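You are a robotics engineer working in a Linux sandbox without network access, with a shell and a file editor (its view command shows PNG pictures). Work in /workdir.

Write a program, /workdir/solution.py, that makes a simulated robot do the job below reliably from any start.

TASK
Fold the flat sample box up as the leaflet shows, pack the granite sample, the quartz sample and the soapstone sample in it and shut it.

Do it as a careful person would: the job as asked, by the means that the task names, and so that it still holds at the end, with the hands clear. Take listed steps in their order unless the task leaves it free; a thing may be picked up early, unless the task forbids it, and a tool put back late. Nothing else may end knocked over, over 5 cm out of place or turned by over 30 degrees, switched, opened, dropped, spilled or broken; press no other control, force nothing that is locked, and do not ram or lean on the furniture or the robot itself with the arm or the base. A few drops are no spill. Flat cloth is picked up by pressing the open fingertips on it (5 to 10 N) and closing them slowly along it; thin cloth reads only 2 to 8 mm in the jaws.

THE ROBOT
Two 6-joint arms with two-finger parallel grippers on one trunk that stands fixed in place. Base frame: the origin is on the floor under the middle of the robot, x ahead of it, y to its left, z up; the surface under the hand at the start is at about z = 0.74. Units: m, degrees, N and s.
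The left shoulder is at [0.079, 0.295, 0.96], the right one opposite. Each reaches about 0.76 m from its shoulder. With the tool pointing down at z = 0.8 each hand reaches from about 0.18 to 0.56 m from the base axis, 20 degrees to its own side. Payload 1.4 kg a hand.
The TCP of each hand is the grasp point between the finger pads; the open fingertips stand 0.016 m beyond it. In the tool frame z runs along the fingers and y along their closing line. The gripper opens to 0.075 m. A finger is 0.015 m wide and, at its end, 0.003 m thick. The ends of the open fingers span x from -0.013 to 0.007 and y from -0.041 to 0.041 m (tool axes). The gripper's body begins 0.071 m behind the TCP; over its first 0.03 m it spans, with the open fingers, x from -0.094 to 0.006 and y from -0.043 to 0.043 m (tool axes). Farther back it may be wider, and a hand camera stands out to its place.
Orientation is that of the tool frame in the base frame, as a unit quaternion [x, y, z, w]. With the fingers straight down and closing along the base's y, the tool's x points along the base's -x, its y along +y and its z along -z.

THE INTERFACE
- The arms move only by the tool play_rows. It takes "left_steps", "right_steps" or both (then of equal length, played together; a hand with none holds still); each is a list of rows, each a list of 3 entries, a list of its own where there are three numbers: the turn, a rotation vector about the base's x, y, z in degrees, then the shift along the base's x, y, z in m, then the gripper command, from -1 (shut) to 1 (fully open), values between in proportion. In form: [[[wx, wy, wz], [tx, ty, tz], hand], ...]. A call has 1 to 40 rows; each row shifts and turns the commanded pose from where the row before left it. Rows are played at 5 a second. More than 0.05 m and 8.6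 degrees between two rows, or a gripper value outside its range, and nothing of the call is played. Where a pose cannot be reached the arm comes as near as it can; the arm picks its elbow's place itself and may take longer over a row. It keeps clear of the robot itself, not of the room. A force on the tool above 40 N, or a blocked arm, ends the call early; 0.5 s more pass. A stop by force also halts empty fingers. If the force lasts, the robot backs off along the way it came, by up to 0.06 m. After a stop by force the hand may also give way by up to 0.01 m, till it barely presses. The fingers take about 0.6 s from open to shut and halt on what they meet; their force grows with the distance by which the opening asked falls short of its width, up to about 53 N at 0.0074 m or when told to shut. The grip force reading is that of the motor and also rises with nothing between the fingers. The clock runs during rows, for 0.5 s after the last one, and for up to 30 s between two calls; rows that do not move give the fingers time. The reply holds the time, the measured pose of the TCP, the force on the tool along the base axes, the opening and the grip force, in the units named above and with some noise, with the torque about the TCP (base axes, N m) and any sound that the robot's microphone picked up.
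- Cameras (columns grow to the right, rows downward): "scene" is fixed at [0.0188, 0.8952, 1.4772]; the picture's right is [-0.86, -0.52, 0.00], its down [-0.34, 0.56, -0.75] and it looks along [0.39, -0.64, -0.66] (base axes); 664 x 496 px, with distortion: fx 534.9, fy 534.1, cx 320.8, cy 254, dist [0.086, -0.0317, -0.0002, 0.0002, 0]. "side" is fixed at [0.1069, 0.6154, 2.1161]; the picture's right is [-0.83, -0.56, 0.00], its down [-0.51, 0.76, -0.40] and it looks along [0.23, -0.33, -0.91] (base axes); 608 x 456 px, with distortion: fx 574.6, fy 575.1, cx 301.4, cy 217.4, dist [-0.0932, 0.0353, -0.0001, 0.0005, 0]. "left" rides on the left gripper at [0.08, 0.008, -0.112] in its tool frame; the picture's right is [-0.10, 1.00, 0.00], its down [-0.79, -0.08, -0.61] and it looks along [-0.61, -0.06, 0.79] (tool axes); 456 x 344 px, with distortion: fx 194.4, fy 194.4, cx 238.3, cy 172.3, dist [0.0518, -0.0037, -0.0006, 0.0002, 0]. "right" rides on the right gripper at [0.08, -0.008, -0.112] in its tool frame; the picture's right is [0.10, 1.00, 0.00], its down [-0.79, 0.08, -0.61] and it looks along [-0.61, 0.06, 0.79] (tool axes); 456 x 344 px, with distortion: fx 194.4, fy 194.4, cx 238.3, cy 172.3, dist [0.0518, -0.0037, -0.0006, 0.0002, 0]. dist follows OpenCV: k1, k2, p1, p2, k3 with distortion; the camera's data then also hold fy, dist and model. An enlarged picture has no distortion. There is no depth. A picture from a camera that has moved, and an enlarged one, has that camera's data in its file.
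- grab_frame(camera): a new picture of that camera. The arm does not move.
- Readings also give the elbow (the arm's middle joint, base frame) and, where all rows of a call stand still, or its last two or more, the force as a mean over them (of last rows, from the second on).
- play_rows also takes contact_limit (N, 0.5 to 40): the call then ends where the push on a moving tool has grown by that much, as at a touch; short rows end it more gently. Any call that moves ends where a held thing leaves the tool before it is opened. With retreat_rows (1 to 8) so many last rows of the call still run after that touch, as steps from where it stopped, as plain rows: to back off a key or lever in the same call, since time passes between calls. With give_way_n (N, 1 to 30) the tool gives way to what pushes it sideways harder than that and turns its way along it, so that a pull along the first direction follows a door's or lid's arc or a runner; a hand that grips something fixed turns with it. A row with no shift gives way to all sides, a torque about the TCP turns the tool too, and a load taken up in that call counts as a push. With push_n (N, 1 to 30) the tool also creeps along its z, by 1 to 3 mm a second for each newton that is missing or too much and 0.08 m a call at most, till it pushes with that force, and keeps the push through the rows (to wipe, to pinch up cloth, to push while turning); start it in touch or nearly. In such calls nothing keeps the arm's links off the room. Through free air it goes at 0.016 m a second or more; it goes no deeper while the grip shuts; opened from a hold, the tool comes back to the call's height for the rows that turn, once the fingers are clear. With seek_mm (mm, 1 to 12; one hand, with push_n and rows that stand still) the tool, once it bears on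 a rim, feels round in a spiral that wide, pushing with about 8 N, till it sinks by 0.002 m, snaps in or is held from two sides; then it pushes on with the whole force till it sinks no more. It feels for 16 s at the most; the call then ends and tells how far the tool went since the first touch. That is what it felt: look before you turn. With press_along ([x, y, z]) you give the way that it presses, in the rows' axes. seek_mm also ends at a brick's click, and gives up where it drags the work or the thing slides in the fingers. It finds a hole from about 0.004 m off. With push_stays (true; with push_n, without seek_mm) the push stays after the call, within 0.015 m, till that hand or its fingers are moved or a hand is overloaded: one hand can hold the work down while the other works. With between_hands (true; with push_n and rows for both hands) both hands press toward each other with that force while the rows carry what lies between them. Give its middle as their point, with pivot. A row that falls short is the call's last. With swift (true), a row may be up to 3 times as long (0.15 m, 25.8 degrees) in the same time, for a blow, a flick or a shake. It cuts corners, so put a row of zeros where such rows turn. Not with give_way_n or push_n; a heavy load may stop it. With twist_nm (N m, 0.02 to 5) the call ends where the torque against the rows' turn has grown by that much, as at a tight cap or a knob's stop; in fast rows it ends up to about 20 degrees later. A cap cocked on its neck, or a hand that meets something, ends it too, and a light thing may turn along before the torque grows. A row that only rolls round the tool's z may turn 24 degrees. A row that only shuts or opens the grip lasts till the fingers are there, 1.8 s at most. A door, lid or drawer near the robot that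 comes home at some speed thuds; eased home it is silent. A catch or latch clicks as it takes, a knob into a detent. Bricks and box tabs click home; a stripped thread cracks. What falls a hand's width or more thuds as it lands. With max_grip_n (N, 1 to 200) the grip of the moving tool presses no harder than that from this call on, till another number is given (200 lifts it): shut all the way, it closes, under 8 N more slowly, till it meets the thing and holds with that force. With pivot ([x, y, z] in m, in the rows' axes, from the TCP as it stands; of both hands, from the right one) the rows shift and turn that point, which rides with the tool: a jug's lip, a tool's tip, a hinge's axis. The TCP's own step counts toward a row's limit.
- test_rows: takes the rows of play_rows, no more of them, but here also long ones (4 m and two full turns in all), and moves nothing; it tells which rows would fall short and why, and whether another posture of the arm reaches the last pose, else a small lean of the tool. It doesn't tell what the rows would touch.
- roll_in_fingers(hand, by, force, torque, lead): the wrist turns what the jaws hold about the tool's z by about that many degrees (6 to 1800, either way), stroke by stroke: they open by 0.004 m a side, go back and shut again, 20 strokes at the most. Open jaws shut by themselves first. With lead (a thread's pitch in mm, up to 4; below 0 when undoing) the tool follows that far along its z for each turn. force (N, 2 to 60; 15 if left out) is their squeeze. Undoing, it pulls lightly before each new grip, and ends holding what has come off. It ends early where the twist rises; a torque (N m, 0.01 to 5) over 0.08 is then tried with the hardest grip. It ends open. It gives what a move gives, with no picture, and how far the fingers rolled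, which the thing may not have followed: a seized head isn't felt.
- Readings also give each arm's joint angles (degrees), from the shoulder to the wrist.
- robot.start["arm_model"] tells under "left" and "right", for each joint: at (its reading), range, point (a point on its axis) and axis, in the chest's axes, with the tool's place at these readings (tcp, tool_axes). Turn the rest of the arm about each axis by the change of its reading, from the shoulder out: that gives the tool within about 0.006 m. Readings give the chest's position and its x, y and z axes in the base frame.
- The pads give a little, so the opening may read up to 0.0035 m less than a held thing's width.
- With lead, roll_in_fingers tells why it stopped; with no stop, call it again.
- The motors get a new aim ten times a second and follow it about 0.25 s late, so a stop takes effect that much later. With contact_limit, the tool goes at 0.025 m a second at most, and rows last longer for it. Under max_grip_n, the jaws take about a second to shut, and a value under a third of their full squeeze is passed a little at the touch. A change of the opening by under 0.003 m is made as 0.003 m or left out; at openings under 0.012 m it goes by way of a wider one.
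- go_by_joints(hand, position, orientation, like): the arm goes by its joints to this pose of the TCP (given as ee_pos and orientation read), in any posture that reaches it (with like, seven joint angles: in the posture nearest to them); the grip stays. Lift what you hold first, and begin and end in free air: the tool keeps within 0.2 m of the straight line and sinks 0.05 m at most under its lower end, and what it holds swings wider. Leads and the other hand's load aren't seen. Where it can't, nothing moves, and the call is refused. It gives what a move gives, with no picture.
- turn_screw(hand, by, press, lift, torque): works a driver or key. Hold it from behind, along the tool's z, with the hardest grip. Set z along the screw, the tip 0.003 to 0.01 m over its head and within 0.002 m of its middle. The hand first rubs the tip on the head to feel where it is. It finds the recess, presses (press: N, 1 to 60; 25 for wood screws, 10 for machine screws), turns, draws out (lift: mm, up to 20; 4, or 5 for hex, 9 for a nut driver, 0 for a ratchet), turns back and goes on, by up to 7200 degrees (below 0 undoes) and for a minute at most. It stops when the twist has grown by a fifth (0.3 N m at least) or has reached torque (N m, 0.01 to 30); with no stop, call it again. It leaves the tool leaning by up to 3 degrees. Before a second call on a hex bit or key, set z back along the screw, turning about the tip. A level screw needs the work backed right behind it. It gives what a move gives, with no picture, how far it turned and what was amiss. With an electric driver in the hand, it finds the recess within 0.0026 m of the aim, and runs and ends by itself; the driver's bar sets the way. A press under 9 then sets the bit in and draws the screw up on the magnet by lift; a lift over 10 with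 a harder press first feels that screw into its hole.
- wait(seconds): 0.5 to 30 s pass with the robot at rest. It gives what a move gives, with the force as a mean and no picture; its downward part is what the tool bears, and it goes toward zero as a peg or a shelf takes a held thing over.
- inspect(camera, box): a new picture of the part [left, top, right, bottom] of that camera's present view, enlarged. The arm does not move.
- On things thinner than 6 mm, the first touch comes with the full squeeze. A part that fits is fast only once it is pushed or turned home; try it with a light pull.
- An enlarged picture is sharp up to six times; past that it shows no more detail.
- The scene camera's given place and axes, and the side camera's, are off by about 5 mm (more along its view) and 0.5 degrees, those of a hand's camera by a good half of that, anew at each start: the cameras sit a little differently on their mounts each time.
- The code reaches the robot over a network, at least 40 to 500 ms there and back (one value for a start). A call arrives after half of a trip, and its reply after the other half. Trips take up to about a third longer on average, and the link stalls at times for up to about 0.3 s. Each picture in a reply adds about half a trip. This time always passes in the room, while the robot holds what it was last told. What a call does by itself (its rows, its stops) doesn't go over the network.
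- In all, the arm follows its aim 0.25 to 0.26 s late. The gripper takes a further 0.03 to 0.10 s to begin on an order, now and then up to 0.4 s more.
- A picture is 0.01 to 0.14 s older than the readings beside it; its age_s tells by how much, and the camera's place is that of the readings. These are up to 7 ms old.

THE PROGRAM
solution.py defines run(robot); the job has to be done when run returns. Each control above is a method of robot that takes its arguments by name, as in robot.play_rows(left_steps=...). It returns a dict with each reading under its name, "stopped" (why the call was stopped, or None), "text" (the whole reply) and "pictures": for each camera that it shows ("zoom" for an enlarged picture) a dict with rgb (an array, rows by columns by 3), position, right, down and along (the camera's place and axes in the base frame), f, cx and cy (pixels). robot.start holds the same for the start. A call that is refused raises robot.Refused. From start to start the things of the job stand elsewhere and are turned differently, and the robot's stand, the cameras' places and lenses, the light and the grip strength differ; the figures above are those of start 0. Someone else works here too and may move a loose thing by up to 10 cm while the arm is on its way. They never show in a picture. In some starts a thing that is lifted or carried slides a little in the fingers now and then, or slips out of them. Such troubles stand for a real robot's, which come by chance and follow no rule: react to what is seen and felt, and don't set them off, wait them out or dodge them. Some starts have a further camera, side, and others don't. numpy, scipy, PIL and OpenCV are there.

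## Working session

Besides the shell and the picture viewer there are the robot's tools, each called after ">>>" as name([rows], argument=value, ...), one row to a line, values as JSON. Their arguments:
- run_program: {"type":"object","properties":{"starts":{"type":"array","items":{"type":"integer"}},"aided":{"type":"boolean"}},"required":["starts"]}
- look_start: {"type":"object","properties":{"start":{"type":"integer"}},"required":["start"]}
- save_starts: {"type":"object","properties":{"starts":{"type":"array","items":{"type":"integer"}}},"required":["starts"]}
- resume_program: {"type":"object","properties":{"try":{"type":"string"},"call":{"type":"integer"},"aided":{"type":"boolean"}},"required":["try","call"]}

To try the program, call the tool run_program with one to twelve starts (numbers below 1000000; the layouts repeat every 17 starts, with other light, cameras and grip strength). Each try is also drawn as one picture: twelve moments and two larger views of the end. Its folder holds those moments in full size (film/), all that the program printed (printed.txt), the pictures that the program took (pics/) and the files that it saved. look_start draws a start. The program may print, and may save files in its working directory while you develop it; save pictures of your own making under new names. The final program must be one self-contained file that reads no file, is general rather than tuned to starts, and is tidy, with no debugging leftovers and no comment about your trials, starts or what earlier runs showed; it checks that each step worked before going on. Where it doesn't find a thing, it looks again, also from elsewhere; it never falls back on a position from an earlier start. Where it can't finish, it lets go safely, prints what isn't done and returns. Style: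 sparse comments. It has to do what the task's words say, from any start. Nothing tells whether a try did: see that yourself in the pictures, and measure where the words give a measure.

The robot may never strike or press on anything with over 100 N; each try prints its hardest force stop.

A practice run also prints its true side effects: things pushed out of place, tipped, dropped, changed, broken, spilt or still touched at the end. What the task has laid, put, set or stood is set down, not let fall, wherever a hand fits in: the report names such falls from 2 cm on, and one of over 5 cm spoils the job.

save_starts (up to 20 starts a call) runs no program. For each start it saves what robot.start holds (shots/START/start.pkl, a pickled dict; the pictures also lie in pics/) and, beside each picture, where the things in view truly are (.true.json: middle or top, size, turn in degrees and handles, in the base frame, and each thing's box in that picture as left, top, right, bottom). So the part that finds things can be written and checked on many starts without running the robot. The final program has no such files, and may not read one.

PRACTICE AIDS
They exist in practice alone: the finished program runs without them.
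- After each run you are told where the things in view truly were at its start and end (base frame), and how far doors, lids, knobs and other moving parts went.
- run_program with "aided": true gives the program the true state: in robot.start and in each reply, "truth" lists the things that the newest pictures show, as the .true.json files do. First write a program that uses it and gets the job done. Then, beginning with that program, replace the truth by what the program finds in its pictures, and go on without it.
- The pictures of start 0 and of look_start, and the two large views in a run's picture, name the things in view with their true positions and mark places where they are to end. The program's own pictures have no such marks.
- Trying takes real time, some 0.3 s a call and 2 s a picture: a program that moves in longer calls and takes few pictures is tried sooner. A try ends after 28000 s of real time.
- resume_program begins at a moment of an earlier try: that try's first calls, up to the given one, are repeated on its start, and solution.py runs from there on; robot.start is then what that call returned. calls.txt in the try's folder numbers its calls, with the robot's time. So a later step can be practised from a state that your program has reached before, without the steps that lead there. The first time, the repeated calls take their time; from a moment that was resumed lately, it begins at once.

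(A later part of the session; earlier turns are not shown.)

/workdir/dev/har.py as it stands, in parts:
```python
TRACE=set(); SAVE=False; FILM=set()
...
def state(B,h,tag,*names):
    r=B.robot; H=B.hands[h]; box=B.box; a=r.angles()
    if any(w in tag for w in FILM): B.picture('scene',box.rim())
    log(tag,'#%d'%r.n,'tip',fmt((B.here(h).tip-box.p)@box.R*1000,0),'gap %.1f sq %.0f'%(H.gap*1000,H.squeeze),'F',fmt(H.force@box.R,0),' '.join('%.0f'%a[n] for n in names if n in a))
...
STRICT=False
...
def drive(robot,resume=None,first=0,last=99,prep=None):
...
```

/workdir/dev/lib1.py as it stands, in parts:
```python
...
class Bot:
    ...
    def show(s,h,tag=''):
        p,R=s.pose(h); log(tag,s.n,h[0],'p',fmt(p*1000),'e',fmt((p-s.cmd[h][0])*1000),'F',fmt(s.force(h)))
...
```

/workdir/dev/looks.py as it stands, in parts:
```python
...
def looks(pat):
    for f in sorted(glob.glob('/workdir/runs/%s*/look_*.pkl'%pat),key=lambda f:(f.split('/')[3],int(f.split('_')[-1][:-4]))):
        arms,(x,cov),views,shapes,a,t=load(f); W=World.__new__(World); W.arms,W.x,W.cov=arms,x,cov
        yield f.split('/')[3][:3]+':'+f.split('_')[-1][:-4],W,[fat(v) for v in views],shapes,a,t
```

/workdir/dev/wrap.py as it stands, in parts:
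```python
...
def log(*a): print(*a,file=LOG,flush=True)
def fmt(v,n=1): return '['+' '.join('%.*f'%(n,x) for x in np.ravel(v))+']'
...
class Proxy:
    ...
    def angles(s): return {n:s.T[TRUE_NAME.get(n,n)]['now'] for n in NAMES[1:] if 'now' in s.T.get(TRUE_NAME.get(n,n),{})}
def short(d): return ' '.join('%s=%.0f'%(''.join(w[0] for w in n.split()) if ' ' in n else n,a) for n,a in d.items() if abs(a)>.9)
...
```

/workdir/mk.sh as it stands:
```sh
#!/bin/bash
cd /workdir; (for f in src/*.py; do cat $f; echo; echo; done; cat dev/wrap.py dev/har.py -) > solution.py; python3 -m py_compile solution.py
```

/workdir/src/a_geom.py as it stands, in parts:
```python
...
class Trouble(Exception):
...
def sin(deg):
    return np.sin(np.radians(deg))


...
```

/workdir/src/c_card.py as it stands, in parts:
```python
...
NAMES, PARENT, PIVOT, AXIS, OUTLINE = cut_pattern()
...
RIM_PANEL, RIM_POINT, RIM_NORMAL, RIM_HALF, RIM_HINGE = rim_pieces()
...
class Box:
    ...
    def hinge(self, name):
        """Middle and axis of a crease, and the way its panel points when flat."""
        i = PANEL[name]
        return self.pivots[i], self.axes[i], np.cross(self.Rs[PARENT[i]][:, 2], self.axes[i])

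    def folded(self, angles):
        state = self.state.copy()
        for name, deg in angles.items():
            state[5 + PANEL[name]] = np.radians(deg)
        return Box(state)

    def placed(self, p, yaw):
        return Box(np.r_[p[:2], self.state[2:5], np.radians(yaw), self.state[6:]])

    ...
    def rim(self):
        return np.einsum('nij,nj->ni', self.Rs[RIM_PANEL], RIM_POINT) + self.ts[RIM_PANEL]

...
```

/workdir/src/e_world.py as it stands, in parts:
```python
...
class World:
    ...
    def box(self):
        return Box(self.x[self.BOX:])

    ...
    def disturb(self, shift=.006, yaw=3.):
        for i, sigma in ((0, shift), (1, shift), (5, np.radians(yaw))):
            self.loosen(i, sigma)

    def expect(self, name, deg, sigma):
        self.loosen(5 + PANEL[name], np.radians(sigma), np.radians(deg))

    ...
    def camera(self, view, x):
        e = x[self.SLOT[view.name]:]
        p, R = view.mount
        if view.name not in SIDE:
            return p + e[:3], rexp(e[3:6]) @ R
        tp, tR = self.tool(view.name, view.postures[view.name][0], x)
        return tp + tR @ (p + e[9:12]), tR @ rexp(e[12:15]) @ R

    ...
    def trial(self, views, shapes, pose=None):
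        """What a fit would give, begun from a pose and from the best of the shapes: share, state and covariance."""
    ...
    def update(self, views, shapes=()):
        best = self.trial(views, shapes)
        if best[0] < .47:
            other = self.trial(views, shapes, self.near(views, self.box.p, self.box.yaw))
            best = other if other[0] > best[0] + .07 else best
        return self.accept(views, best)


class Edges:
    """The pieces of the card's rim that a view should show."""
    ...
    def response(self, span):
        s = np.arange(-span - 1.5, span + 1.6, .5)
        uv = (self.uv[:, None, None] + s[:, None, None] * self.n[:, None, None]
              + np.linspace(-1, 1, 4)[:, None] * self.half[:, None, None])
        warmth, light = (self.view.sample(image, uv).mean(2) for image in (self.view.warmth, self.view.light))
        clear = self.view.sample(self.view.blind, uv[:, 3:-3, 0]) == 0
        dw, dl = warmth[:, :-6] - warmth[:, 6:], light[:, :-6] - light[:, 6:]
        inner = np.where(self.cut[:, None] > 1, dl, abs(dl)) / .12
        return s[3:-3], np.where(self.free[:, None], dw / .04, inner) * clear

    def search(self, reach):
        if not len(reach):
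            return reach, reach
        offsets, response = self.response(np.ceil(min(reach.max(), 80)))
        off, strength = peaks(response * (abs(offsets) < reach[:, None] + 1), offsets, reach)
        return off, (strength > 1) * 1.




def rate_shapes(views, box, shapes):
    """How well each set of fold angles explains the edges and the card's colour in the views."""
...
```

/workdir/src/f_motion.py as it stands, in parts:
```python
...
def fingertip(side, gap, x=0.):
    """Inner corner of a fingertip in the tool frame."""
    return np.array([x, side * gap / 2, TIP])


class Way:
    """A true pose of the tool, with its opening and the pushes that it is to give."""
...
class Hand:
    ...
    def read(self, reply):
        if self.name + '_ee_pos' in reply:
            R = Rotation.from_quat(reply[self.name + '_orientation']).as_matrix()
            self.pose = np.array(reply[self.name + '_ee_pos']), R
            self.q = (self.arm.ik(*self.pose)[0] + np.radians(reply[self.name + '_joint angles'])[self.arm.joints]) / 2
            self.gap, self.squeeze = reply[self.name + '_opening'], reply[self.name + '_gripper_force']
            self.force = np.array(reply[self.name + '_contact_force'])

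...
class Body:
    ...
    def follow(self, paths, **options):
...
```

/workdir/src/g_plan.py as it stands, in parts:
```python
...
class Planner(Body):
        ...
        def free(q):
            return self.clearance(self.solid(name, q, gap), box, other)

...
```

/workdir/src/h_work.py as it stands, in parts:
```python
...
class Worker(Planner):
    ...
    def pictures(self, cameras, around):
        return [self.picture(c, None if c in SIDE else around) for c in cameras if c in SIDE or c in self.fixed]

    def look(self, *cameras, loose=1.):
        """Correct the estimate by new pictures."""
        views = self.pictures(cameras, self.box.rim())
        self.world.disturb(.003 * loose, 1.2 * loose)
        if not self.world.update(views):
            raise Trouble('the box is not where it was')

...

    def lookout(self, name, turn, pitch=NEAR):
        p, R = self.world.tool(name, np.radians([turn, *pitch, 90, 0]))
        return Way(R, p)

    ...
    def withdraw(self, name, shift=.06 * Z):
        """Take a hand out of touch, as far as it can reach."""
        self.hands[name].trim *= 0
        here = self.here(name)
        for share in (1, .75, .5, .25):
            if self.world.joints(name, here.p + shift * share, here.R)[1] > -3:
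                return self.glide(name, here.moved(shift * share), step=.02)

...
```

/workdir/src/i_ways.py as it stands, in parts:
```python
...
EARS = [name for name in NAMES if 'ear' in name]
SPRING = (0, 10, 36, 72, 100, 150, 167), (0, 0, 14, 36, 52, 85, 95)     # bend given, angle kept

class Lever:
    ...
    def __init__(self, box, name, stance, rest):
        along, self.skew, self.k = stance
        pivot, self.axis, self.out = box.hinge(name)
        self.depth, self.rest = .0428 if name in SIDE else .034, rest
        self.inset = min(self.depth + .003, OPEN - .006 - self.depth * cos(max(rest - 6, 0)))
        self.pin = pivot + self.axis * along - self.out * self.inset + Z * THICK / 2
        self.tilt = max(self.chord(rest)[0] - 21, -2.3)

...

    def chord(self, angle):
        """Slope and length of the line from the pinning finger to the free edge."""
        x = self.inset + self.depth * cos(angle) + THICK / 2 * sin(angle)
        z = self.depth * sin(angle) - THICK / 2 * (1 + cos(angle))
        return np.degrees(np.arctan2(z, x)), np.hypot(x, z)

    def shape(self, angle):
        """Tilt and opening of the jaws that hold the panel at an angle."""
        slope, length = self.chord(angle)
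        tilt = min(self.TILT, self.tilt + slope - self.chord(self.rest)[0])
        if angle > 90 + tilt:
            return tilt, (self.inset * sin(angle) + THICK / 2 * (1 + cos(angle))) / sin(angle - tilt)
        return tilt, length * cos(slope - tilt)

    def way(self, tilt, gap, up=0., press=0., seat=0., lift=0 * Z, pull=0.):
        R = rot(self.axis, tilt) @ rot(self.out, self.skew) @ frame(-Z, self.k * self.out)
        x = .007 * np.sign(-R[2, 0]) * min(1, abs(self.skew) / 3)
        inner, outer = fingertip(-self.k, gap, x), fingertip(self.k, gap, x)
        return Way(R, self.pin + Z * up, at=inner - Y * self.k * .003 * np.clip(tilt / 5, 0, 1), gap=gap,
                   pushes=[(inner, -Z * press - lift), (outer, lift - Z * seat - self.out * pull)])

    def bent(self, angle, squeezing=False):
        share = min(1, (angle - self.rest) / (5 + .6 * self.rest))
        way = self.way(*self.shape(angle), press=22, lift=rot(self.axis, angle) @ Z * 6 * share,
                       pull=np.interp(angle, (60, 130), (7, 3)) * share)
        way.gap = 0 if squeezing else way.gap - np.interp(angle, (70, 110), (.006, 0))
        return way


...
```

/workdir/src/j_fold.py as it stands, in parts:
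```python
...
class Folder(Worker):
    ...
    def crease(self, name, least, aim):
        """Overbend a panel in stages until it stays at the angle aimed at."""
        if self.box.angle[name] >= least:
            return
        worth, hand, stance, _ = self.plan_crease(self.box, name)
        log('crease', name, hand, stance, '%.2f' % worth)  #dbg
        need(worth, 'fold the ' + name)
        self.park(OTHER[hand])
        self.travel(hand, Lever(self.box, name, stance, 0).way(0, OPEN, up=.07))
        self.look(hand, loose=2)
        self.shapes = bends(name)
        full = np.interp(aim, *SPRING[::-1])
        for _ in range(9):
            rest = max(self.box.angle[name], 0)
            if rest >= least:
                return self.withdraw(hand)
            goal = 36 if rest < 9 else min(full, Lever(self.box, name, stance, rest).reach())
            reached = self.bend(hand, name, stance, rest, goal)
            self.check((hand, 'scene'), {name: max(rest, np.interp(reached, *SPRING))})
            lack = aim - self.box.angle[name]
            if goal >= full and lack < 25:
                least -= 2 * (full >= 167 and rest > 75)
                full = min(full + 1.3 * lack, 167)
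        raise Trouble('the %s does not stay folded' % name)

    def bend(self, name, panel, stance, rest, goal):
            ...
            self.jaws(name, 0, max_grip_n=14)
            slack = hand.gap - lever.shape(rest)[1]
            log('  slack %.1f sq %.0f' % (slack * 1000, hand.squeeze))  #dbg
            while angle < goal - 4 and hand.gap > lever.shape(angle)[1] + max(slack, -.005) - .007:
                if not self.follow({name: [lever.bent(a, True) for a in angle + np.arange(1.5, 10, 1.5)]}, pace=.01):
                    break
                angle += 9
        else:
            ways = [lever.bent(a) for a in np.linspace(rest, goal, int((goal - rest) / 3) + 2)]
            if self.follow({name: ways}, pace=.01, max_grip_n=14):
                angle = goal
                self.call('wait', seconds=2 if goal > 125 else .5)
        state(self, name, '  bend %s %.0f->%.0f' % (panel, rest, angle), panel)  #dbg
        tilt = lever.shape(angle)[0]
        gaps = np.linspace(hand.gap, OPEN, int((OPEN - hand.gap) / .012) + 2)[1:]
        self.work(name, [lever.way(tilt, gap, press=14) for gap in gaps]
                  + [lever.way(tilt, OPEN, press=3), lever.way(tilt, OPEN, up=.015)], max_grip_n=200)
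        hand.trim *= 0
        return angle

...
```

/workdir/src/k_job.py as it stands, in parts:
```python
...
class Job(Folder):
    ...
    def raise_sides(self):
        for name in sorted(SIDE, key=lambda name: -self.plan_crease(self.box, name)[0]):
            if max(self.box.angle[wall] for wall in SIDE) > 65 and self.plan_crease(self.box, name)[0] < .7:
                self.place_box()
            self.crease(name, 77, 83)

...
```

>>> resume_program(try="059_start0", call=21, aided=true)

```text
start 0: the program ran to its end; ended at 334 s after 163 calls; force stops 0; side effects: sample box lid is still touched; sample box flap is still touched; picture: runs/062_start0/film.png
truly, at the start (base frame, m): flat sample box middle [0.327, 0.181, 0.741], turned -100.0 degrees; granite sample middle [0.325, -0.084, 0.764], turned -21.0 degrees; flat sample box inside top [0.329, 0.181, 0.743], turned -100.0 degrees; quartz sample middle [0.396, -0.114, 0.764], turned -26.0 degrees; soapstone sample middle [0.468, -0.145, 0.764], turned -22.0 degrees; stone sample board middle [0.396, -0.114, 0.747], turned -23.0 degrees; flat sample box left side middle [0.348, 0.298, 0.741], turned to 0.0 degrees (shut 90.0, open 0.0); flat sample box back wall middle [0.429, 0.163, 0.741], turned to -0.0 degrees (shut 90.0, open 0.0); flat sample box front wall middle [0.225, 0.2, 0.741], turned to -0.0 degrees (shut 90.0, open 0.0); flat sample box left back ear middle [0.449, 0.28, 0.741], turned to 0.0 degrees (shut 90.0, open 0.0); flat sample box left front ear middle [0.244, 0.316, 0.741], turned to -0.0 degrees (shut 90.0, open 0.0); flat sample box wall top middle [0.201, 0.204, 0.741], turned to -0.0 degrees (shut 90.0, open 0.0); flat sample box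 right side middle [0.306, 0.065, 0.741], turned to 0.0 degrees (shut 90.0, open 0.0); flat sample box inner wall middle [0.177, 0.208, 0.741], turned to -0.0 degrees (shut 90.0, open 0.0); flat sample box right back ear middle [0.407, 0.047, 0.741], turned to 0.0 degrees (shut 90.0, open 0.0); flat sample box right front ear middle [0.203, 0.084, 0.741], turned to -0.0 degrees (shut 90.0, open 0.0)
truly, at the end (base frame, m): flat sample box middle [0.364, 0.34, 0.742], turned 180.0 degrees; granite sample middle [0.325, -0.084, 0.764], turned -21.0 degrees; flat sample box inside top [0.364, 0.338, 0.743], turned 180.0 degrees; quartz sample middle [0.396, -0.114, 0.764], turned -26.0 degrees; soapstone sample middle [0.468, -0.145, 0.764], turned -22.0 degrees; flat sample box lid flap middle [0.364, 0.045, 0.741], turned to -0.0 degrees (shut 90.0, open 0.0); flat sample box right back ear middle [0.259, 0.238, 0.762], turned to -11.5 degrees (shut 90.0, open 0.0); flat sample box lid middle [0.364, 0.138, 0.741], turned to -0.0 degrees (shut 90.0, open 0.0); flat sample box right lid wing middle [0.255, 0.136, 0.742], turned to 0.0 degrees (shut 90.0, open 0.0); flat sample box right side middle [0.263, 0.34, 0.763], turned to 79.9 degrees (shut 90.0, open 0.0); flat sample box left lid wing middle [0.472, 0.136, 0.742], turned to 0.1 degrees (shut 90.0, open 0.0); flat sample box back wall middle [0.364, 0.236, 0.741], turned to 0.1 degrees (shut 90.0, open 0.0); stone sample board middle [0.396, -0.114, 0.747], turned -23.0 degrees; flat sample box right front ear middle [0.29, 0.417, 0.768], turned to 92.8 degrees (shut 90.0, open 0.0); flat sample box left back ear middle [0.443, 0.261, 0.769], turned to 89.0 degrees (shut 90.0, open 0.0); flat sample box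 left side middle [0.466, 0.34, 0.763], turned to 73.8 degrees (shut 90.0, open 0.0)
truly, parts that move: flat sample box left side turns from 90 (shut) to 0 (open) degrees: 0 at the start, 0 to 134.7 on the way, 73.8 at the end; flat sample box back wall turns from 90 (shut) to 0 (open) degrees: -0 at the start, -0 to 1.4 on the way, 0.1 at the end; flat sample box front wall turns from 90 (shut) to 0 (open) degrees: -0 at the start, -6.4 to 0.5 on the way, -0.7 at the end; flat sample box left back ear turns from 90 (shut) to 0 (open) degrees: 0 at the start, -1 to 157.8 on the way, 89 at the end; flat sample box left front ear turns from 90 (shut) to 0 (open) degrees: -0 at the start, -1 to 156.2 on the way, 88.7 at the end; flat sample box wall top turns from 90 (shut) to 0 (open) degrees: -0 at the start, -0 to 2.9 on the way, 1 at the end; flat sample box right side turns from 90 (shut) to 0 (open) degrees: 0 at the start, 0 to 147.9 on the way, 79.9 at the end; flat sample box inner wall turns from 90 (shut) to 0 (open) degrees: -0 at the start, -0 to 2.1 on the way, 1.2 at the end
STRICT
```

```bash
cd /workdir && ./lg
```

```text
#### 062_start0
crease left left (0, 0, 1) 1.00
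  slack -2.3 sq 13
  bend left 0->36 #35 tip [-104 3 16] gap 62.7 sq 8 F [-7 -1 23] 36
  look #38 lesc 0.75 [-1 -0 -1] 12/13 sc 80 80 [8] 
  bend left 12->71 #44 tip [-97 2 21] gap 51.2 sq 0 F [-7 -1 23] 73
  look #47 lesc 0.64 [-1 -1 -1] 33/37 sc 80 81 [32] 
  bend left 33->95 #53 tip [-87 0 19] gap 44.5 sq 0 F [-7 -2 23] 96
  look #56 lesc 0.71 [-2 -1 0] 47/50 sc 89 89 [48] 
  bend left 47->147 #64 tip [-74 7 13] gap 22.9 sq 0 F [-6 0 22] 135
  look #67 lesc 0.62 [-2 -1 0] 80/76 sc 64 67 [76] 
crease right left (0, 0, -1) 1.00
  slack -2.5 sq 14
  bend right 0->36 #81 tip [106 1 17] gap 61.6 sq 11 F [8 2 19] 35
  look #84 lesc 0.74 [-2 -1 -1] 14/13 sc 59 59 [12] 
  bend right 14->73 #93 tip [94 7 21] gap 50.4 sq 7 F [6 2 24] 56
  look #96 lesc 0.63 [-2 -1 -1] 33/27 sc 48 52 [28] OFF right=6
  bend right 33->94 #102 tip [92 0 20] gap 44.7 sq 0 F [6 0 23] 89
  look #105 lesc 0.60 [-1 -1 -0] 47/46 sc 51 52 [40] 
  bend right 47->147 #111 tip [74 2 13] gap 23.4 sq 0 F [5 -0 26] 134
  look #114 lesc 0.66 [-1 -1 -0] 72/76 sc 58 62 [68] OFF left=5
  look #116 le 0.65 [-1 -1 -0]   OFF left=5
  bend right 72->161 #120 tip [67 2 13] gap 19.5 sq 7 F [3 1 22] 148
  look #123 lesc 0.67 [-1 -2 -0] 82/85 sc 51 50 [80] OFF left=5 rfe=12 rbe=12
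== checkpoint 1 raise the side walls (198s) call 124 t 206.9 | left=75 lfe=-1 lbe=-1 right=85 rfe=-12 rbe=-12
bench [0.36 0.34 -180.00] 0.64
drag left ('left', 0, 0, -1) 17 17 [-0.033 -0.149 79.747]
  look #126 le 0.61 [-0 5 -1]   OFF left=5 rfe=12 rbe=12
  look #134 lescsi 0.53 [-2 -4 -0]   OFF rfe=12 rbe=12
ears {'left front ear': 0, 'left back ear': 12, 'right front ear': 0, 'right back ear': 12} 0.81
  look #137 ri 0.70 [-3 -2 -0]   OFF rfe=12 rbe=12
  look #141 le 0.62 [-2 -2 -0]   OFF rfe=12 rbe=12
  ear 154 #147 tip [-89 -52 18] gap 18.5 sq 1 F [-3 -1 -0] 156
  look #152 lesc 0.54 [-2 -4 0] 88/89 sc 17 18 [88] OFF rfe=12 rbe=12
  look #154 le 0.59 [5 -2 -1]   OFF rfe=12 rbe=12
  ear 154 #161 tip [-91 54 19] gap 19.8 sq 0 F [3 1 2] 158
  look #166 lesc 0.51 [-2 -4 -0] 88/89 sc 18 18 [88] OFF left=6 rfe=12 rbe=12
  look #168 le 0.69 [-4 -3 -0]   OFF left=6 right=-5 rfe=12 rbe=12
  ear 154 #176 tip [81 -37 21] gap 20.0 sq 1 F [-3 -3 -2] 163
  look #181 lesc 0.56 [-3 -4 -0] 94/93 sc 10 10 [96] OFF left=6 rbe=12
  look #184 le 0.23 [-3 -4 -0]   OFF left=6 rbe=12
TROUBLE the box is not where it was
   at #184 top=1 inner=1 left=74 lfe=89 lbe=89 right=80 rfe=93 rbe=-12
end top=1 inner=1 left=74 lfe=89 lbe=89 right=80 rfe=93 rbe=-12
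```

```bash
cd /workdir && cat dev/looks.py dev/env3.py dev/sheet.py; ls runs/062_start0 runs/062_start0/pics | head -80
```

```text
exec(open('/workdir/dev/off.py').read())
import sys
def fat(v):
    soft=cv2.GaussianBlur(v.rgb.astype(np.float32),(0,0),.6); v.light=np.log(soft.mean(2)+25); v.warmth=(soft[...,0]-soft[...,2])/(soft.sum(2)+120); return v
def looks(pat):
    for f in sorted(glob.glob('/workdir/runs/%s*/look_*.pkl'%pat),key=lambda f:(f.split('/')[3],int(f.split('_')[-1][:-4]))):
        arms,(x,cov),views,shapes,a,t=load(f); W=World.__new__(World); W.arms,W.x,W.cov=arms,x,cov
        yield f.split('/')[3][:3]+':'+f.split('_')[-1][:-4],W,[fat(v) for v in views],shapes,a,t
exec(open('/workdir/dev/env2.py').read())
exec(open('/workdir/dev/wrap.py').read())
log=print
def load(path):
    u=_U(open(path,'rb')); u.robot=None; return u.load()
def surveys(): return {int(f.split('start')[-1].split('/')[0]):f for f in sorted(glob.glob('/workdir/runs/*/survey.pkl'))}
import sys,glob
from PIL import Image,ImageDraw
run=sorted(glob.glob('/workdir/runs/*'))[-1] if sys.argv[1]=='last' else glob.glob('/workdir/runs/'+sys.argv[1]+'*')[0]
pat=sys.argv[2] if len(sys.argv)>2 else 'pics/*zoom*.png'
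fs=sorted(glob.glob(run+'/'+pat))
if len(sys.argv)>3: fs=eval('fs['+sys.argv[3]+']')
w=int(sys.argv[4]) if len(sys.argv)>4 else 500; h=w*3//4
n=min(len(fs),max(1,(1600 if w<600 else 1400)//w))
M=Image.new('RGB',(w*n,h*((len(fs)+n-1)//n)))
for i,f in enumerate(fs):
    im=Image.open(f).convert('RGB'); im.thumbnail((w,h)); ImageDraw.Draw(im).text((3,3),f.split('/')[-1],fill=(255,0,0)); M.paste(im,((i%n)*w,(i//n)*h))
M.save('/tmp/a.png'); print(run,len(fs))
runs/062_start0:
calls.txt
ck_124.pkl
film
film.png
log.txt
look_105.pkl
look_114.pkl
look_123.pkl
look_152.pkl
look_166.pkl
look_181.pkl
look_184.pkl
look_38.pkl
look_47.pkl
look_56.pkl
look_67.pkl
look_84.pkl
look_96.pkl
pics
printed.txt
solution.py

runs/062_start0/pics:
026_zoom.json
026_zoom.png
028_left.json
028_left.png
031_left.json
031_left.png
046_left.json
046_left.png
047_zoom.json
047_zoom.png
050_left.json
050_left.png
057_left.json
057_left.png
058_zoom.json
058_zoom.png
061_left.json
061_left.png
068_left.json
068_left.png
069_zoom.json
069_zoom.png
072_left.json
072_left.png
083_left.json
083_left.png
084_zoom.json
084_zoom.png
087_left.json
087_left.png
090_left.json
090_left.png
104_left.json
104_left.png
105_zoom.json
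105_zoom.png
107_left.json
107_left.png
118_left.json
118_left.png
119_zoom.json
119_zoom.png
121_left.json
121_left.png
129_left.json
129_left.png
130_zoom.json
130_zoom.png
132_left.json
132_left.png
139_left.json
139_left.png
140_zoom.json
140_zoom.png
142_left.json
142_left.png
```

```bash
cd /workdir && cat > dev/show.py <<'EOF'
exec(open('/workdir/dev/looks.py').read())
def overlay(v,box,scale=2):
    im=cv2.resize(v.rgb,None,fx=scale,fy=scale,interpolation=cv2.INTER_CUBIC).copy()
    m=cv2.resize(v.blind,None,fx=scale,fy=scale,interpolation=cv2.INTER_NEAREST)>0; im[m]=(im[m]*.6+np.array([0,0,90])).astype(np.uint8)
    e=Edges(v,box); off,found=e.search(2.5*e.sigma)
    for uv,h,f in zip(e.uv,e.half,found):
        cv2.line(im,tuple(((uv-h+.5)*scale*16).astype(int)),tuple(((uv+h+.5)*scale*16).astype(int)),(0,255,0) if f else (255,0,0),1,cv2.LINE_AA,4)
    return im
def sheet(ims,w=700,path='/tmp/a.png',cols=2):
    ims=[cv2.resize(i,(w,w*3//4),interpolation=cv2.INTER_AREA) for i in ims]
    while len(ims)%cols: ims.append(ims[0]*0)
    cv2.imwrite(path,np.vstack([np.hstack(ims[i:i+cols]) for i in range(0,len(ims),cols)])[...,::-1])
def truebox_of(W,a,t):
    b=W.box.folded(a); return b.placed(np.array(t['centre']),t['yaw']) if t else b
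if __name__=='__main__' and len(sys.argv)>2:
    ims=[]
    for tag,W,views,shapes,a,t in looks(sys.argv[1]):
        if tag.split(':')[1] in sys.argv[2:]:
            for v in views: v.p,v.R=W.camera(v,W.x)
            ims+=[overlay(v,W.box) for v in views[:2]]
            tr=W.trial(views,shapes); W.x,W.cov=tr[1:]
            for v in views: v.p,v.R=W.camera(v,W.x)
            ims+=[overlay(v,W.box) for v in views[:2]]; print(tag,tr[0],short(W.box.angle),'|',short(a))
    sheet(ims)
EOF
OMP_NUM_THREADS=1 python3 dev/show.py 062 184
```

```text
062:184 0.22727272727272727 left=80 lfe=88 lbe=88 right=80 rfe=94 | top=1 inner=1 left=74 lfe=89 lbe=89 right=80 rfe=93 rbe=-12
```

View /tmp/a.png

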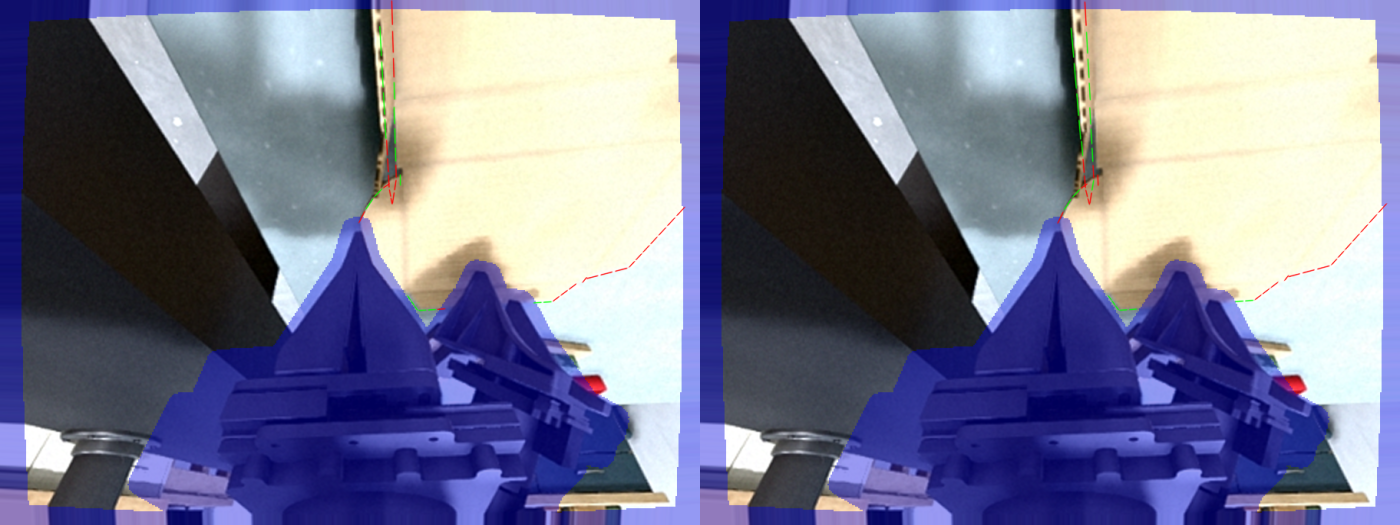

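```bash
cd /workdir && cat > /tmp/t.py <<'EOF'
__name__='x'
exec(open('/workdir/dev/show.py').read())
for tag,W,views,shapes,a,t in looks('062'):
    if tag.endswith(':184'):
        v=views[0]; tr=W.trial(views,shapes); W.x,W.cov=tr[1:]; v.p,v.R=W.camera(v,W.x)
        im=overlay(v,W.box,5); cv2.imwrite('/tmp/a.png',im[300:1100,1100:2280,::-1])
        e=Edges(v,W.box); off,found=e.search(6*e.sigma); s,r=e.response(6)
        for i in range(len(off)): print(NAMES[RIM_PANEL[e.index[i]]],RIM_HINGE[e.index[i]],fmt(e.uv[i],0),e.free[i],'%.1f %.1f %d %.1f'%(e.sigma[i],off[i],found[i],r[i].max()))
EOF
OMP_NUM_THREADS=1 python3 /tmp/t.py
```

```text
lid 0 [259 117] False 0.6 -3.2 1 1.6
lid 0 [381 181] True 0.5 1.2 0 0.8
flap 0 [266 194] True 0.5 -1.2 1 2.7
flap 0 [269 198] True 0.5 -1.2 1 2.8
flap 0 [271 201] True 0.5 -1.2 1 2.7
flap 0 [275 202] True 0.5 -0.2 1 2.6
flap 0 [281 202] True 0.5 -0.2 1 2.9
flap 0 [351 197] True 0.5 -0.8 1 1.4
flap 0 [357 196] True 0.5 0.1 1 1.0
flap 0 [363 194] True 0.5 0.8 0 0.8
flap 0 [368 190] True 0.5 0.8 0 0.7
flap 0 [374 186] True 0.5 0.2 0 0.6
left wing 0 [386 180] True 0.5 0.5 0 0.8
left wing 0 [396 177] True 0.5 0.5 0 0.7
left wing 0 [405 175] True 0.5 0.2 0 0.6
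left wing 0 [412 171] True 0.5 1.7 0 0.6
left wing 0 [417 166] True 0.6 1.2 0 0.5
left wing 0 [422 161] True 0.6 1.2 0 0.6
left wing 0 [427 155] True 0.6 1.6 0 0.6
left wing 0 [432 149] True 0.6 1.2 0 0.5
left wing 0 [438 142] True 0.6 1.2 0 0.4
left wing 0 [444 136] True 0.6 -4.5 0 0.0
right 0 [242 27] True 0.9 0.7 1 2.9
right 0 [244 49] True 0.9 0.8 1 3.0
right 0 [245 68] True 0.8 0.9 1 3.0
right 0 [247 84] True 0.8 0.5 1 2.9
right 11 [253 59] False 1.2 -7.8 1 2.9
right 11 [252 44] False 1.3 -8.2 1 3.7
right 11 [251 27] False 1.4 -8.6 1 3.1
right 11 [250 8] False 1.5 -8.5 0 0.0
right back ear 0 [248 97] True 0.7 1.6 1 3.0
right back ear 0 [249 108] True 0.7 4.2 1 3.4
right back ear 0 [250 118] True 0.7 4.9 1 3.4
right back ear 0 [251 126] False 0.7 4.8 1 2.6
right back ear 0 [252 131] False 0.6 -8.5 0 -0.1
right back ear 0 [254 129] False 0.6 -2.8 0 0.7
right back ear 0 [255 121] False 0.6 -2.2 1 2.2
right back ear 0 [256 112] False 0.6 2.2 0 2.3
right back ear 0 [255 101] False 0.6 2.6 1 3.5
right back ear 0 [254 89] False 0.6 -0.5 1 8.7
right back ear 0 [253 75] False 0.7 0.5 1 9.0
right wing 0 [250 121] True 0.6 2.2 0 0.7
right wing 0 [244 126] True 0.6 1.2 1 2.1
right wing 0 [239 133] True 0.6 0.1 1 2.6
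right wing 0 [234 142] True 0.5 -8.5 0 -0.0
```

View /tmp/a.png

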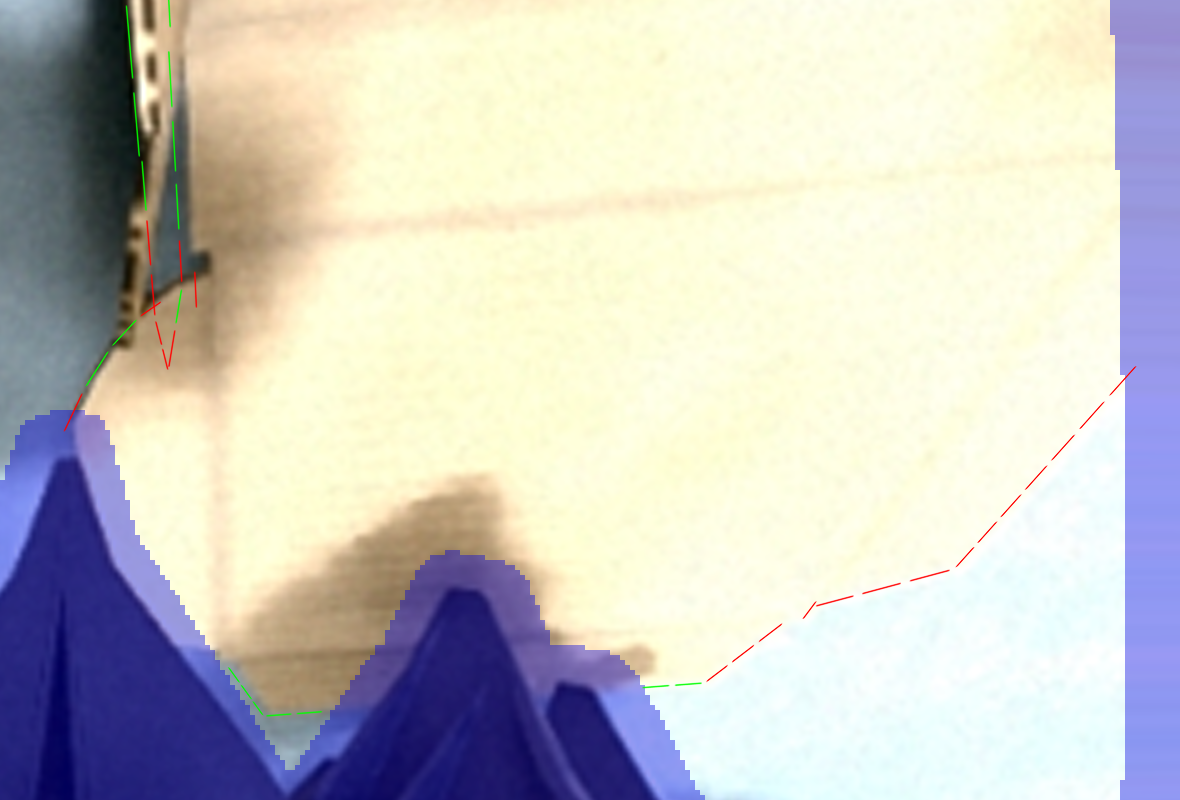

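```bash
cd /workdir && python3 - <<'EOF'
p='src/e_world.py'; s=open(p).read()
s=s.replace("""        return s[3:-3], np.where(self.free[:, None], dw / .04, inner) * clear
""","""        step = np.interp(light[:, :-6] + light[:, 6:], 2 * np.log([245, 268]), (.04, .016))     # glare flattens colours
        return s[3:-3], np.where(self.free[:, None], dw / step, inner) * clear
""")
s=s.replace("""        return off, (strength > 1) * 1.




def""","""        return off, (strength > 1) * 1.


def""")
open(p,'w').write(s)
p='src/h_work.py'; s=open(p).read()
old=s[s.index("    def look(self, *cameras"):s.index("    def lookout(")]
new='''    def look(self, *cameras, loose=1., shapes=()):
        """Correct the estimate by new pictures; where they do not fit it, the fixed cameras are asked too."""
        views = self.pictures(cameras, self.box.rim())
        self.world.disturb(.003 * loose, 1.2 * loose)
        if not self.world.update(views, shapes):
            views += self.pictures(set(self.fixed) - set(cameras), self.box.rim())
            if not self.world.update(views, shapes):
                raise Trouble('the box is not where it was')

    def check(self, cameras, expected):
        """See how the fold in hand has turned out."""
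        for name, angle in expected.items():
            self.world.expect(name, angle, 5)
        self.look(*cameras, loose=1.7, shapes=self.shapes)

'''
s=s.replace(old,new)
open(p,'w').write(s)
p='src/i_ways.py'; s=open(p).read()
s=s.replace("""    def chord(self, angle):
""","""    def crept(self, way, gap):
        \"\"\"Allow for the pinning finger having slid toward the crease.\"\"\"
        here = self.way(self.tilt + 9, gap)
        slid = np.clip((way.p + way.R @ (here.R.T @ (self.pin - here.p)) - self.pin) @ self.out, 0, .008)
        self.pin, self.inset = self.pin + self.out * slid, self.inset - slid

    def chord(self, angle):
""",1)
open(p,'w').write(s)
EOF
grep -n "def reach" -A25 src/i_ways.py
```

```text
19:    def reach(self):
20-        """The farthest bend. The hand turns with the edge, which slides on the pad only once it stands steep to it."""
21-        angle = next((a for a in range(60, 120) if self.shape(a)[0] >= self.TILT), 120)
22-        return 167 if angle - self.TILT >= 61 else angle
23-
24-    def crept(self, way, gap):
25-        """Allow for the pinning finger having slid toward the crease."""
26-        here = self.way(self.tilt + 9, gap)
27-        slid = np.clip((way.p + way.R @ (here.R.T @ (self.pin - here.p)) - self.pin) @ self.out, 0, .008)
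28-        self.pin, self.inset = self.pin + self.out * slid, self.inset - slid
29-
30-    def chord(self, angle):
31-        """Slope and length of the line from the pinning finger to the free edge."""
32-        x = self.inset + self.depth * cos(angle) + THICK / 2 * sin(angle)
33-        z = self.depth * sin(angle) - THICK / 2 * (1 + cos(angle))
34-        return np.degrees(np.arctan2(z, x)), np.hypot(x, z)
35-
36-    def shape(self, angle):
37-        """Tilt and opening of the jaws that hold the panel at an angle."""
38-        slope, length = self.chord(angle)
39-        tilt = min(self.TILT, self.tilt + slope - self.chord(self.rest)[0])
40-        if angle > 90 + tilt:
41-            return tilt, (self.inset * sin(angle) + THICK / 2 * (1 + cos(angle))) / sin(angle - tilt)
42-        return tilt, length * cos(slope - tilt)
43-
44-    def way(self, tilt, gap, up=0., press=0., seat=0., lift=0 * Z, pull=0.):
```

```bash
cd /workdir && python3 - <<'EOF'
p='src/i_ways.py'; s=open(p).read()
old=s[s.index("    def crept(self"):s.index("    def chord(self")]
new='''    def reached(self, way, gap):
        """The bend that an opening tells of, allowing for the pinning finger having crept."""
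        self.inset = self.depth + .02 - max((way.p + way.R @ fingertip(-self.k, gap) - self.pivot) @ self.out + self.depth + .02, 0)
        return min(range(60, 176), key=lambda angle: abs(self.shape(angle)[1] - gap))

'''
new='''    def reached(self, way, gap):
        """The bend that an opening tells of, allowing for the pinning finger having crept."""
        self.inset = max((self.pivot - way.p - way.R @ fingertip(-self.k, gap)) @ self.out, .02)
        return min(range(60, 176), key=lambda angle: abs(self.shape(angle)[1] - gap))

'''
s=s.replace(old,new)
s=s.replace("pivot, self.axis, self.out = box.hinge(name)","self.pivot, self.axis, self.out = box.hinge(name)").replace("self.pin = pivot +","self.pin = self.pivot +")
s=s.replace("""        return Way(R, self.pin + Z * up, at=inner - Y * self.k * .003 * np.clip(tilt / 5, 0, 1), gap=gap,
""","""        return Way(R, self.pin + Z * (up + .003 * max(sin(tilt), 0)), at=inner, gap=gap,
""")
s=s.replace("SPRING = (0, 10, 36, 72, 100, 150, 167), (0, 0, 14, 36, 52, 85, 95)     # bend given, angle kept","SPRING = (13, 170), (0, 97)     # bend given, angle kept")
s=s.replace("return 167 if","return 170 if")
open(p,'w').write(s)
p='src/j_fold.py'; s=open(p).read()
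old=s[s.index("            ways = [lever.bent(a) for a in np.linspace(rest, goal"):s.index("        state(self, name, '  bend")]
new='''            angles = np.linspace(rest, goal, int((goal - rest) / 3) + 2)
            for part in [angles] if goal < 110 else [angles[:-7], angles[-7:], [goal] * 8]:
                if not self.follow({name: [lever.bent(a) for a in part]}, pace=.01, max_grip_n=14):
                    break
                angle = part[-1] if goal < 110 else lever.reached(self.here(name), hand.gap)
                log('   ', '%.0f %.0f' % (part[-1], angle), 'inset %.1f' % (lever.inset * 1000), 'true %.0f' % self.robot.angles()[panel])  #dbg
'''
s=s.replace(old,new)
s=s.replace("""                least -= 2 * (full >= 167 and rest > 75)
                full = min(full + 1.3 * lack, 167)
""","""                least -= 2 * (full >= 170 and rest > 75)
                full = min(full + lack, 170)
""")
s=s.replace("""            if rest >= least:
                return self.withdraw(hand)
""","""            if rest >= least:
                return self.withdraw(hand)
""")
s=s.replace("""            self.check((hand, 'scene'), {name: max(rest, np.interp(reached, *SPRING))})
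""","""            for ear in EARS:
                if ear.startswith(name) and reached > 135:
                    self.world.expect(ear, min(self.box.angle[ear], (138 - reached) * .9), 6)
            self.check((hand, 'scene'), {name: max(rest, np.interp(reached, *SPRING))}, 3 if reached > 110 else 5)
""")
open(p,'w').write(s)
p='src/h_work.py'; s=open(p).read()
s=s.replace("def check(self, cameras, expected):","def check(self, cameras, expected, doubt=5):").replace("self.world.expect(name, angle, 5)","self.world.expect(name, angle, doubt)")
open(p,'w').write(s)
p='src/k_job.py'; s=open(p).read()
s=s.replace("self.crease(name, 77, 83)","self.crease(name, 79, 85)")
open(p,'w').write(s)
EOF
./mk.sh <<'EOF'
SAVE=True; STRICT=True; TRACE={'roll_front'}
def run(robot): drive(robot,('059',21),1)
EOF
```

```text
(no output)
```

>>> resume_program(try="059_start0", call=21, aided=true)

```text
start 0: the program ran to its end; ended at 453 s after 235 calls; force stops 0; side effects: sample box is still touched; sample box inner is still touched; picture: runs/063_start0/film.png
truly, at the start (base frame, m): flat sample box middle [0.327, 0.181, 0.741], turned -100.0 degrees; granite sample middle [0.325, -0.084, 0.764], turned -21.0 degrees; flat sample box inside top [0.329, 0.181, 0.743], turned -100.0 degrees; quartz sample middle [0.396, -0.114, 0.764], turned -26.0 degrees; soapstone sample middle [0.468, -0.145, 0.764], turned -22.0 degrees; stone sample board middle [0.396, -0.114, 0.747], turned -23.0 degrees; flat sample box left side middle [0.348, 0.298, 0.741], turned to 0.0 degrees (shut 90.0, open 0.0); flat sample box back wall middle [0.429, 0.163, 0.741], turned to -0.0 degrees (shut 90.0, open 0.0); flat sample box front wall middle [0.225, 0.2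, 0.741], turned to -0.0 degrees (shut 90.0, open 0.0); flat sample box left back ear middle [0.449, 0.28, 0.741], turned to 0.0 degrees (shut 90.0, open 0.0); flat sample box left front ear middle [0.244, 0.316, 0.741], turned to -0.0 degrees (shut 90.0, open 0.0); flat sample box wall top middle [0.201, 0.204, 0.741], turned to -0.0 degrees (shut 90.0, open 0.0); flat sample box right side middle [0.306, 0.065, 0.741], turned to 0.0 degrees (shut 90.0, open 0.0); flat sample box inner wall middle [0.177, 0.208, 0.741], turned to -0.0 degrees (shut 90.0, open 0.0); flat sample box right back ear middle [0.407, 0.047, 0.741], turned to 0.0 degrees (shut 90.0, open 0.0); flat sample box right front ear middle [0.203, 0.084, 0.741], turned to -0.0 degrees (shut 90.0, open 0.0)
truly, at the end (base frame, m): flat sample box middle [0.372, 0.337, 0.741], turned 178.0 degrees; granite sample middle [0.325, -0.084, 0.764], turned -21.0 degrees; flat sample box inside top [0.372, 0.336, 0.743], turned 178.0 degrees; quartz sample middle [0.396, -0.114, 0.764], turned -26.0 degrees; soapstone sample middle [0.468, -0.145, 0.764], turned -22.0 degrees; flat sample box wall top middle [0.375, 0.413, 0.786], turned to 62.0 degrees (shut 90.0, open 0.0); flat sample box inner wall middle [0.374, 0.389, 0.792], turned to 11.6 degrees (shut 90.0, open 0.0); flat sample box back wall middle [0.368, 0.234, 0.741], turned to 0.0 degrees (shut 90.0, open 0.0); flat sample box front wall middle [0.375, 0.417, 0.763], turned to 93.9 degrees (shut 90.0, open 0.0); flat sample box right back ear middle [0.293, 0.262, 0.767], turned to 90.0 degrees (shut 90.0, open 0.0); flat sample box right front ear middle [0.298, 0.406, 0.767], turned to 117.0 degrees (shut 90.0, open 0.0); flat sample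 box left back ear middle [0.445, 0.254, 0.767], turned to 86.0 degrees (shut 90.0, open 0.0); flat sample box left front ear middle [0.451, 0.4, 0.767], turned to 116.7 degrees (shut 90.0, open 0.0); flat sample box right side middle [0.272, 0.341, 0.763], turned to 79.6 degrees (shut 90.0, open 0.0); flat sample box lid middle [0.364, 0.136, 0.742], turned to -0.0 degrees (shut 90.0, open 0.0); flat sample box left side middle [0.472, 0.333, 0.763], turned to 79.7 degrees (shut 90.0, open 0.0)
truly, parts that move: flat sample box left side turns from 90 (shut) to 0 (open) degrees: 0 at the start, 0 to 150 on the way, 79.7 at the end; flat sample box back wall turns from 90 (shut) to 0 (open) degrees: -0 at the start, -0.8 to 1.5 on the way, 0 at the end; flat sample box front wall turns from 90 (shut) to 0 (open) degrees: -0 at the start, -6.9 to 95.8 on the way, 93.9 at the end; flat sample box left back ear turns from 90 (shut) to 0 (open) degrees: 0 at the start, -41.6 to 152.9 on the way, 86 at the end; flat sample box left front ear turns from 90 (shut) to 0 (open) degrees: -0 at the start, -41.7 to 155.4 on the way, 116.7 at the end; flat sample box wall top turns from 90 (shut) to 0 (open) degrees: -0 at the start, -0 to 62 on the way, 62 at the end; flat sample box right side turns from 90 (shut) to 0 (open) degrees: 0 at the start, 0 to 148.9 on the way, 79.6 at the end; flat sample box inner wall turns from 90 (shut) to 0 (open) degrees: -0 at the start, -0 to 13.1 on the way, 11.6 at the end
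STRICT
```

```bash
cd /workdir && ./lg
```

```text
#### 063_start0
crease left left (0, 0, 1) 1.00
  slack -1.2 sq 11
  bend left 0->36 #33 tip [-102 9 17] gap 63.2 sq 10 F [-6 -0 22] 38
  look #36 lesc 0.76 [-1 -0 -1] 13/14 sc 80 81 [16] 
    72 72 inset 26.5 true 75
  bend left 13->72 #44 tip [-97 2 21] gap 49.7 sq 1 F [-6 -2 19] 75
  look #47 lesc 0.62 [-1 -1 -1] 33/36 sc 79 79 [32] 
    94 94 inset 30.9 true 97
  bend left 33->94 #52 tip [-85 1 19] gap 45.0 sq 0 F [-7 -1 23] 97
  look #55 lesc 0.64 [-1 -1 0] 45/48 sc 94 94 [44] 
    130 126 inset 34.1 true 126
    151 143 inset 31.5 true 140
    151 147 inset 30.7 true 143
  bend left 45->147 #62 tip [-73 2 12] gap 18.2 sq 6 F [-5 -1 22] 143
  look #65 lesc 0.61 [-1 -1 0] 79/80 sc 61 66 [80] 
    137 136 inset 45.6 true 134
    157 151 inset 42.3 true 146
    157 154 inset 41.2 true 150
  bend left 79->154 #75 tip [-63 6 13] gap 20.8 sq 4 F [-4 -1 20] 150
  look #78 lesc 0.59 [-1 -1 0] 85/86 sc 64 72 [88] 
crease right left (0, 0, -1) 1.00
  slack -2.3 sq 13
  bend right 0->36 #90 tip [87 2 9] gap 17.7 sq 0 F [4 1 16] 12
  look #93 lesc 0.68 [-1 -2 -1] 13/12 sc 59 59 [12] 
    72 72 inset 26.5 true 62
  bend right 13->72 #101 tip [90 4 21] gap 51.0 sq 5 F [7 2 21] 62
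  look #104 lesc 0.55 [-1 -1 -1] 29/28 sc 46 54 [24] 
    89 89 inset 29.5 true 84
  bend right 29->89 #109 tip [87 2 20] gap 48.1 sq 0 F [6 1 24] 84
  look #112 lesc 0.60 [-1 -2 0] 45/41 sc 55 55 [40] 
    130 125 inset 35.0 true 119
    151 147 inset 34.4 true 138
    151 148 inset 34.3 true 138
  bend right 45->148 #121 tip [70 6 12] gap 20.0 sq 3 F [5 0 23] 138
  look #124 lesc 0.59 [-1 -1 0] 76/78 sc 46 48 [72] OFF rfe=-9 rbe=-8
  look #126 le 0.68 [-1 -2 1]   OFF rfe=-8 rbe=-7
    138 135 inset 44.9 true 134
    159 152 inset 40.1 true 147
    159 156 inset 38.2 true 149
  bend right 76->156 #131 tip [65 0 13] gap 18.2 sq 8 F [5 0 21] 149
  look #134 lesc 0.60 [-2 -2 -1] 83/86 sc 52 52 [84] 
== checkpoint 1 raise the side walls (209s) call 135 t 226.0 | left=86 lfe=-16 lbe=-16 right=86 rfe=-11 rbe=-11
bench [0.36 0.34 -180.00] 0.64
drag left ('left', 0, 0, -1) 17 17 [-0.029 -0.137 79.318]
ears {'left front ear': 0, 'left back ear': 12, 'right front ear': 0, 'right back ear': 12} 0.80
  ear 154 #157 tip [-86 -49 17] gap 20.3 sq 1 F [-1 -2 -1] 155
  look #162 lesc 0.58 [-3 -4 0] 88/88 sc 18 18 [88] 
  ear 154 #169 tip [-88 56 19] gap 19.8 sq 1 F [0 0 -0] 153
  look #174 lesc 0.56 [-3 -4 0] 88/86 sc 17 18 [84] 
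  ear 154 #182 tip [79 -37 20] gap 20.3 sq 0 F [-1 -2 -1] 165
  look #187 lesc 0.60 [-3 -3 -0] 93/94 sc 11 11 [4] 
  look #190 le 0.49 [-9 -1 1]   
  ear 154 #198 tip [82 40 20] gap 20.3 sq 0 F [-2 2 0] 159
  look #203 lesc 0.57 [-3 -4 -1] 91/90 sc 13 14 [92] 
== checkpoint 2 fold the ears in (376s) call 207 t 382.3 | inner=1 left=82 lfe=88 lbe=86 right=81 rfe=94 rbe=90
front (10, -1) 0.88
  lifted #226 tip [1 -108 79] gap 55.1 sq 1 F [-0 -7 2] 45 10 9
  look #229 lesc 0.61 [-3 -4 -0] 19/18 -2/1 -2/1 sc 82 81 [10 8 8] 
    ~ 0 miss [-0.5 2.4 -0.6] gap 0.0 sq 41 x [0.0 0.0 0.0] front=26 top=2 inner=1
    ~ 2 miss [-0.8 1.0 -1.0] gap 0.0 sq 41 x [-0.1 0.3 -0.2] front=34 top=4 inner=3
    ~ 4 miss [-0.6 -0.1 -0.8] gap 0.0 sq 41 x [-0.2 0.4 -0.5] front=40 top=6 inner=4
    ~ 6 miss [-0.8 -1.8 -1.0] gap 0.0 sq 41 x [-0.3 0.5 -0.6] front=48 top=7 inner=6
    ~ 8 miss [-1.1 -3.2 -0.8] gap 0.0 sq 41 x [-0.3 0.4 -0.8] front=56 top=7 inner=6
    ~ 10 miss [-1.5 -3.4 -0.0] gap 0.0 sq 41 x [-0.4 0.1 -0.9] front=65 top=7 inner=6
    ~ 12 miss [-1.3 -2.2 1.2] gap 0.0 sq 41 x [-0.4 -0.1 -0.8] front=73 top=7 inner=6
    ~ 14 miss [-1.3 -2.7 2.0] gap 0.0 sq 41 x [-0.4 -0.3 -0.5] front=82 top=7 inner=6
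    ~ 16 miss [-1.6 -3.0 1.9] gap 0.0 sq 41 x [-0.4 -0.5 0.0] front=90 top=7 inner=6
    ~ 18 miss [-1.6 -1.3 1.2] gap 0.0 sq 41 x [-0.3 -0.8 0.5] front=92 top=9 inner=7
    ~ 20 miss [-1.5 0.4 1.3] gap 7.0 sq 0 x [-0.3 -0.9 0.8] front=94 top=13 inner=10
    ~ 22 miss [-0.7 -0.1 0.4] gap 16.4 sq 0 x [-0.4 -0.8 1.2] front=94 top=18 inner=12
    ~ 24 miss [-0.6 -2.4 -0.5] gap 24.7 sq 0 x [-0.4 -0.8 1.3] front=95 top=26 inner=13
    ~ 26 miss [-0.6 -2.1 -1.0] gap 32.8 sq 0 x [-0.4 -1.0 1.1] front=96 top=34 inner=13
    ~ 28 miss [-0.8 -2.4 -0.4] gap 39.8 sq 0 x [-0.5 -1.2 0.7] front=95 top=45 inner=13
    ~ 30 miss [-0.7 -1.8 -1.6] gap 42.9 sq 1 x [-0.5 -1.4 0.6] front=95 top=53 inner=13
    ~ 32 miss [-1.0 -0.3 -3.2] gap 46.3 sq 1 x [-0.6 -1.5 0.0] front=94 top=60 inner=13
   #256 play_rows STOP stopped in row 2 (right hand): the arm was blocked (hand on something outside) {}
TROUBLE the left hand met too much resistance
   at #256 front=94 top=62 inner=12 left=80 lfe=117 lbe=86 right=80 rfe=117 rbe=90
end front=94 top=62 inner=12 left=80 lfe=117 lbe=86 right=80 rfe=117 rbe=90
```

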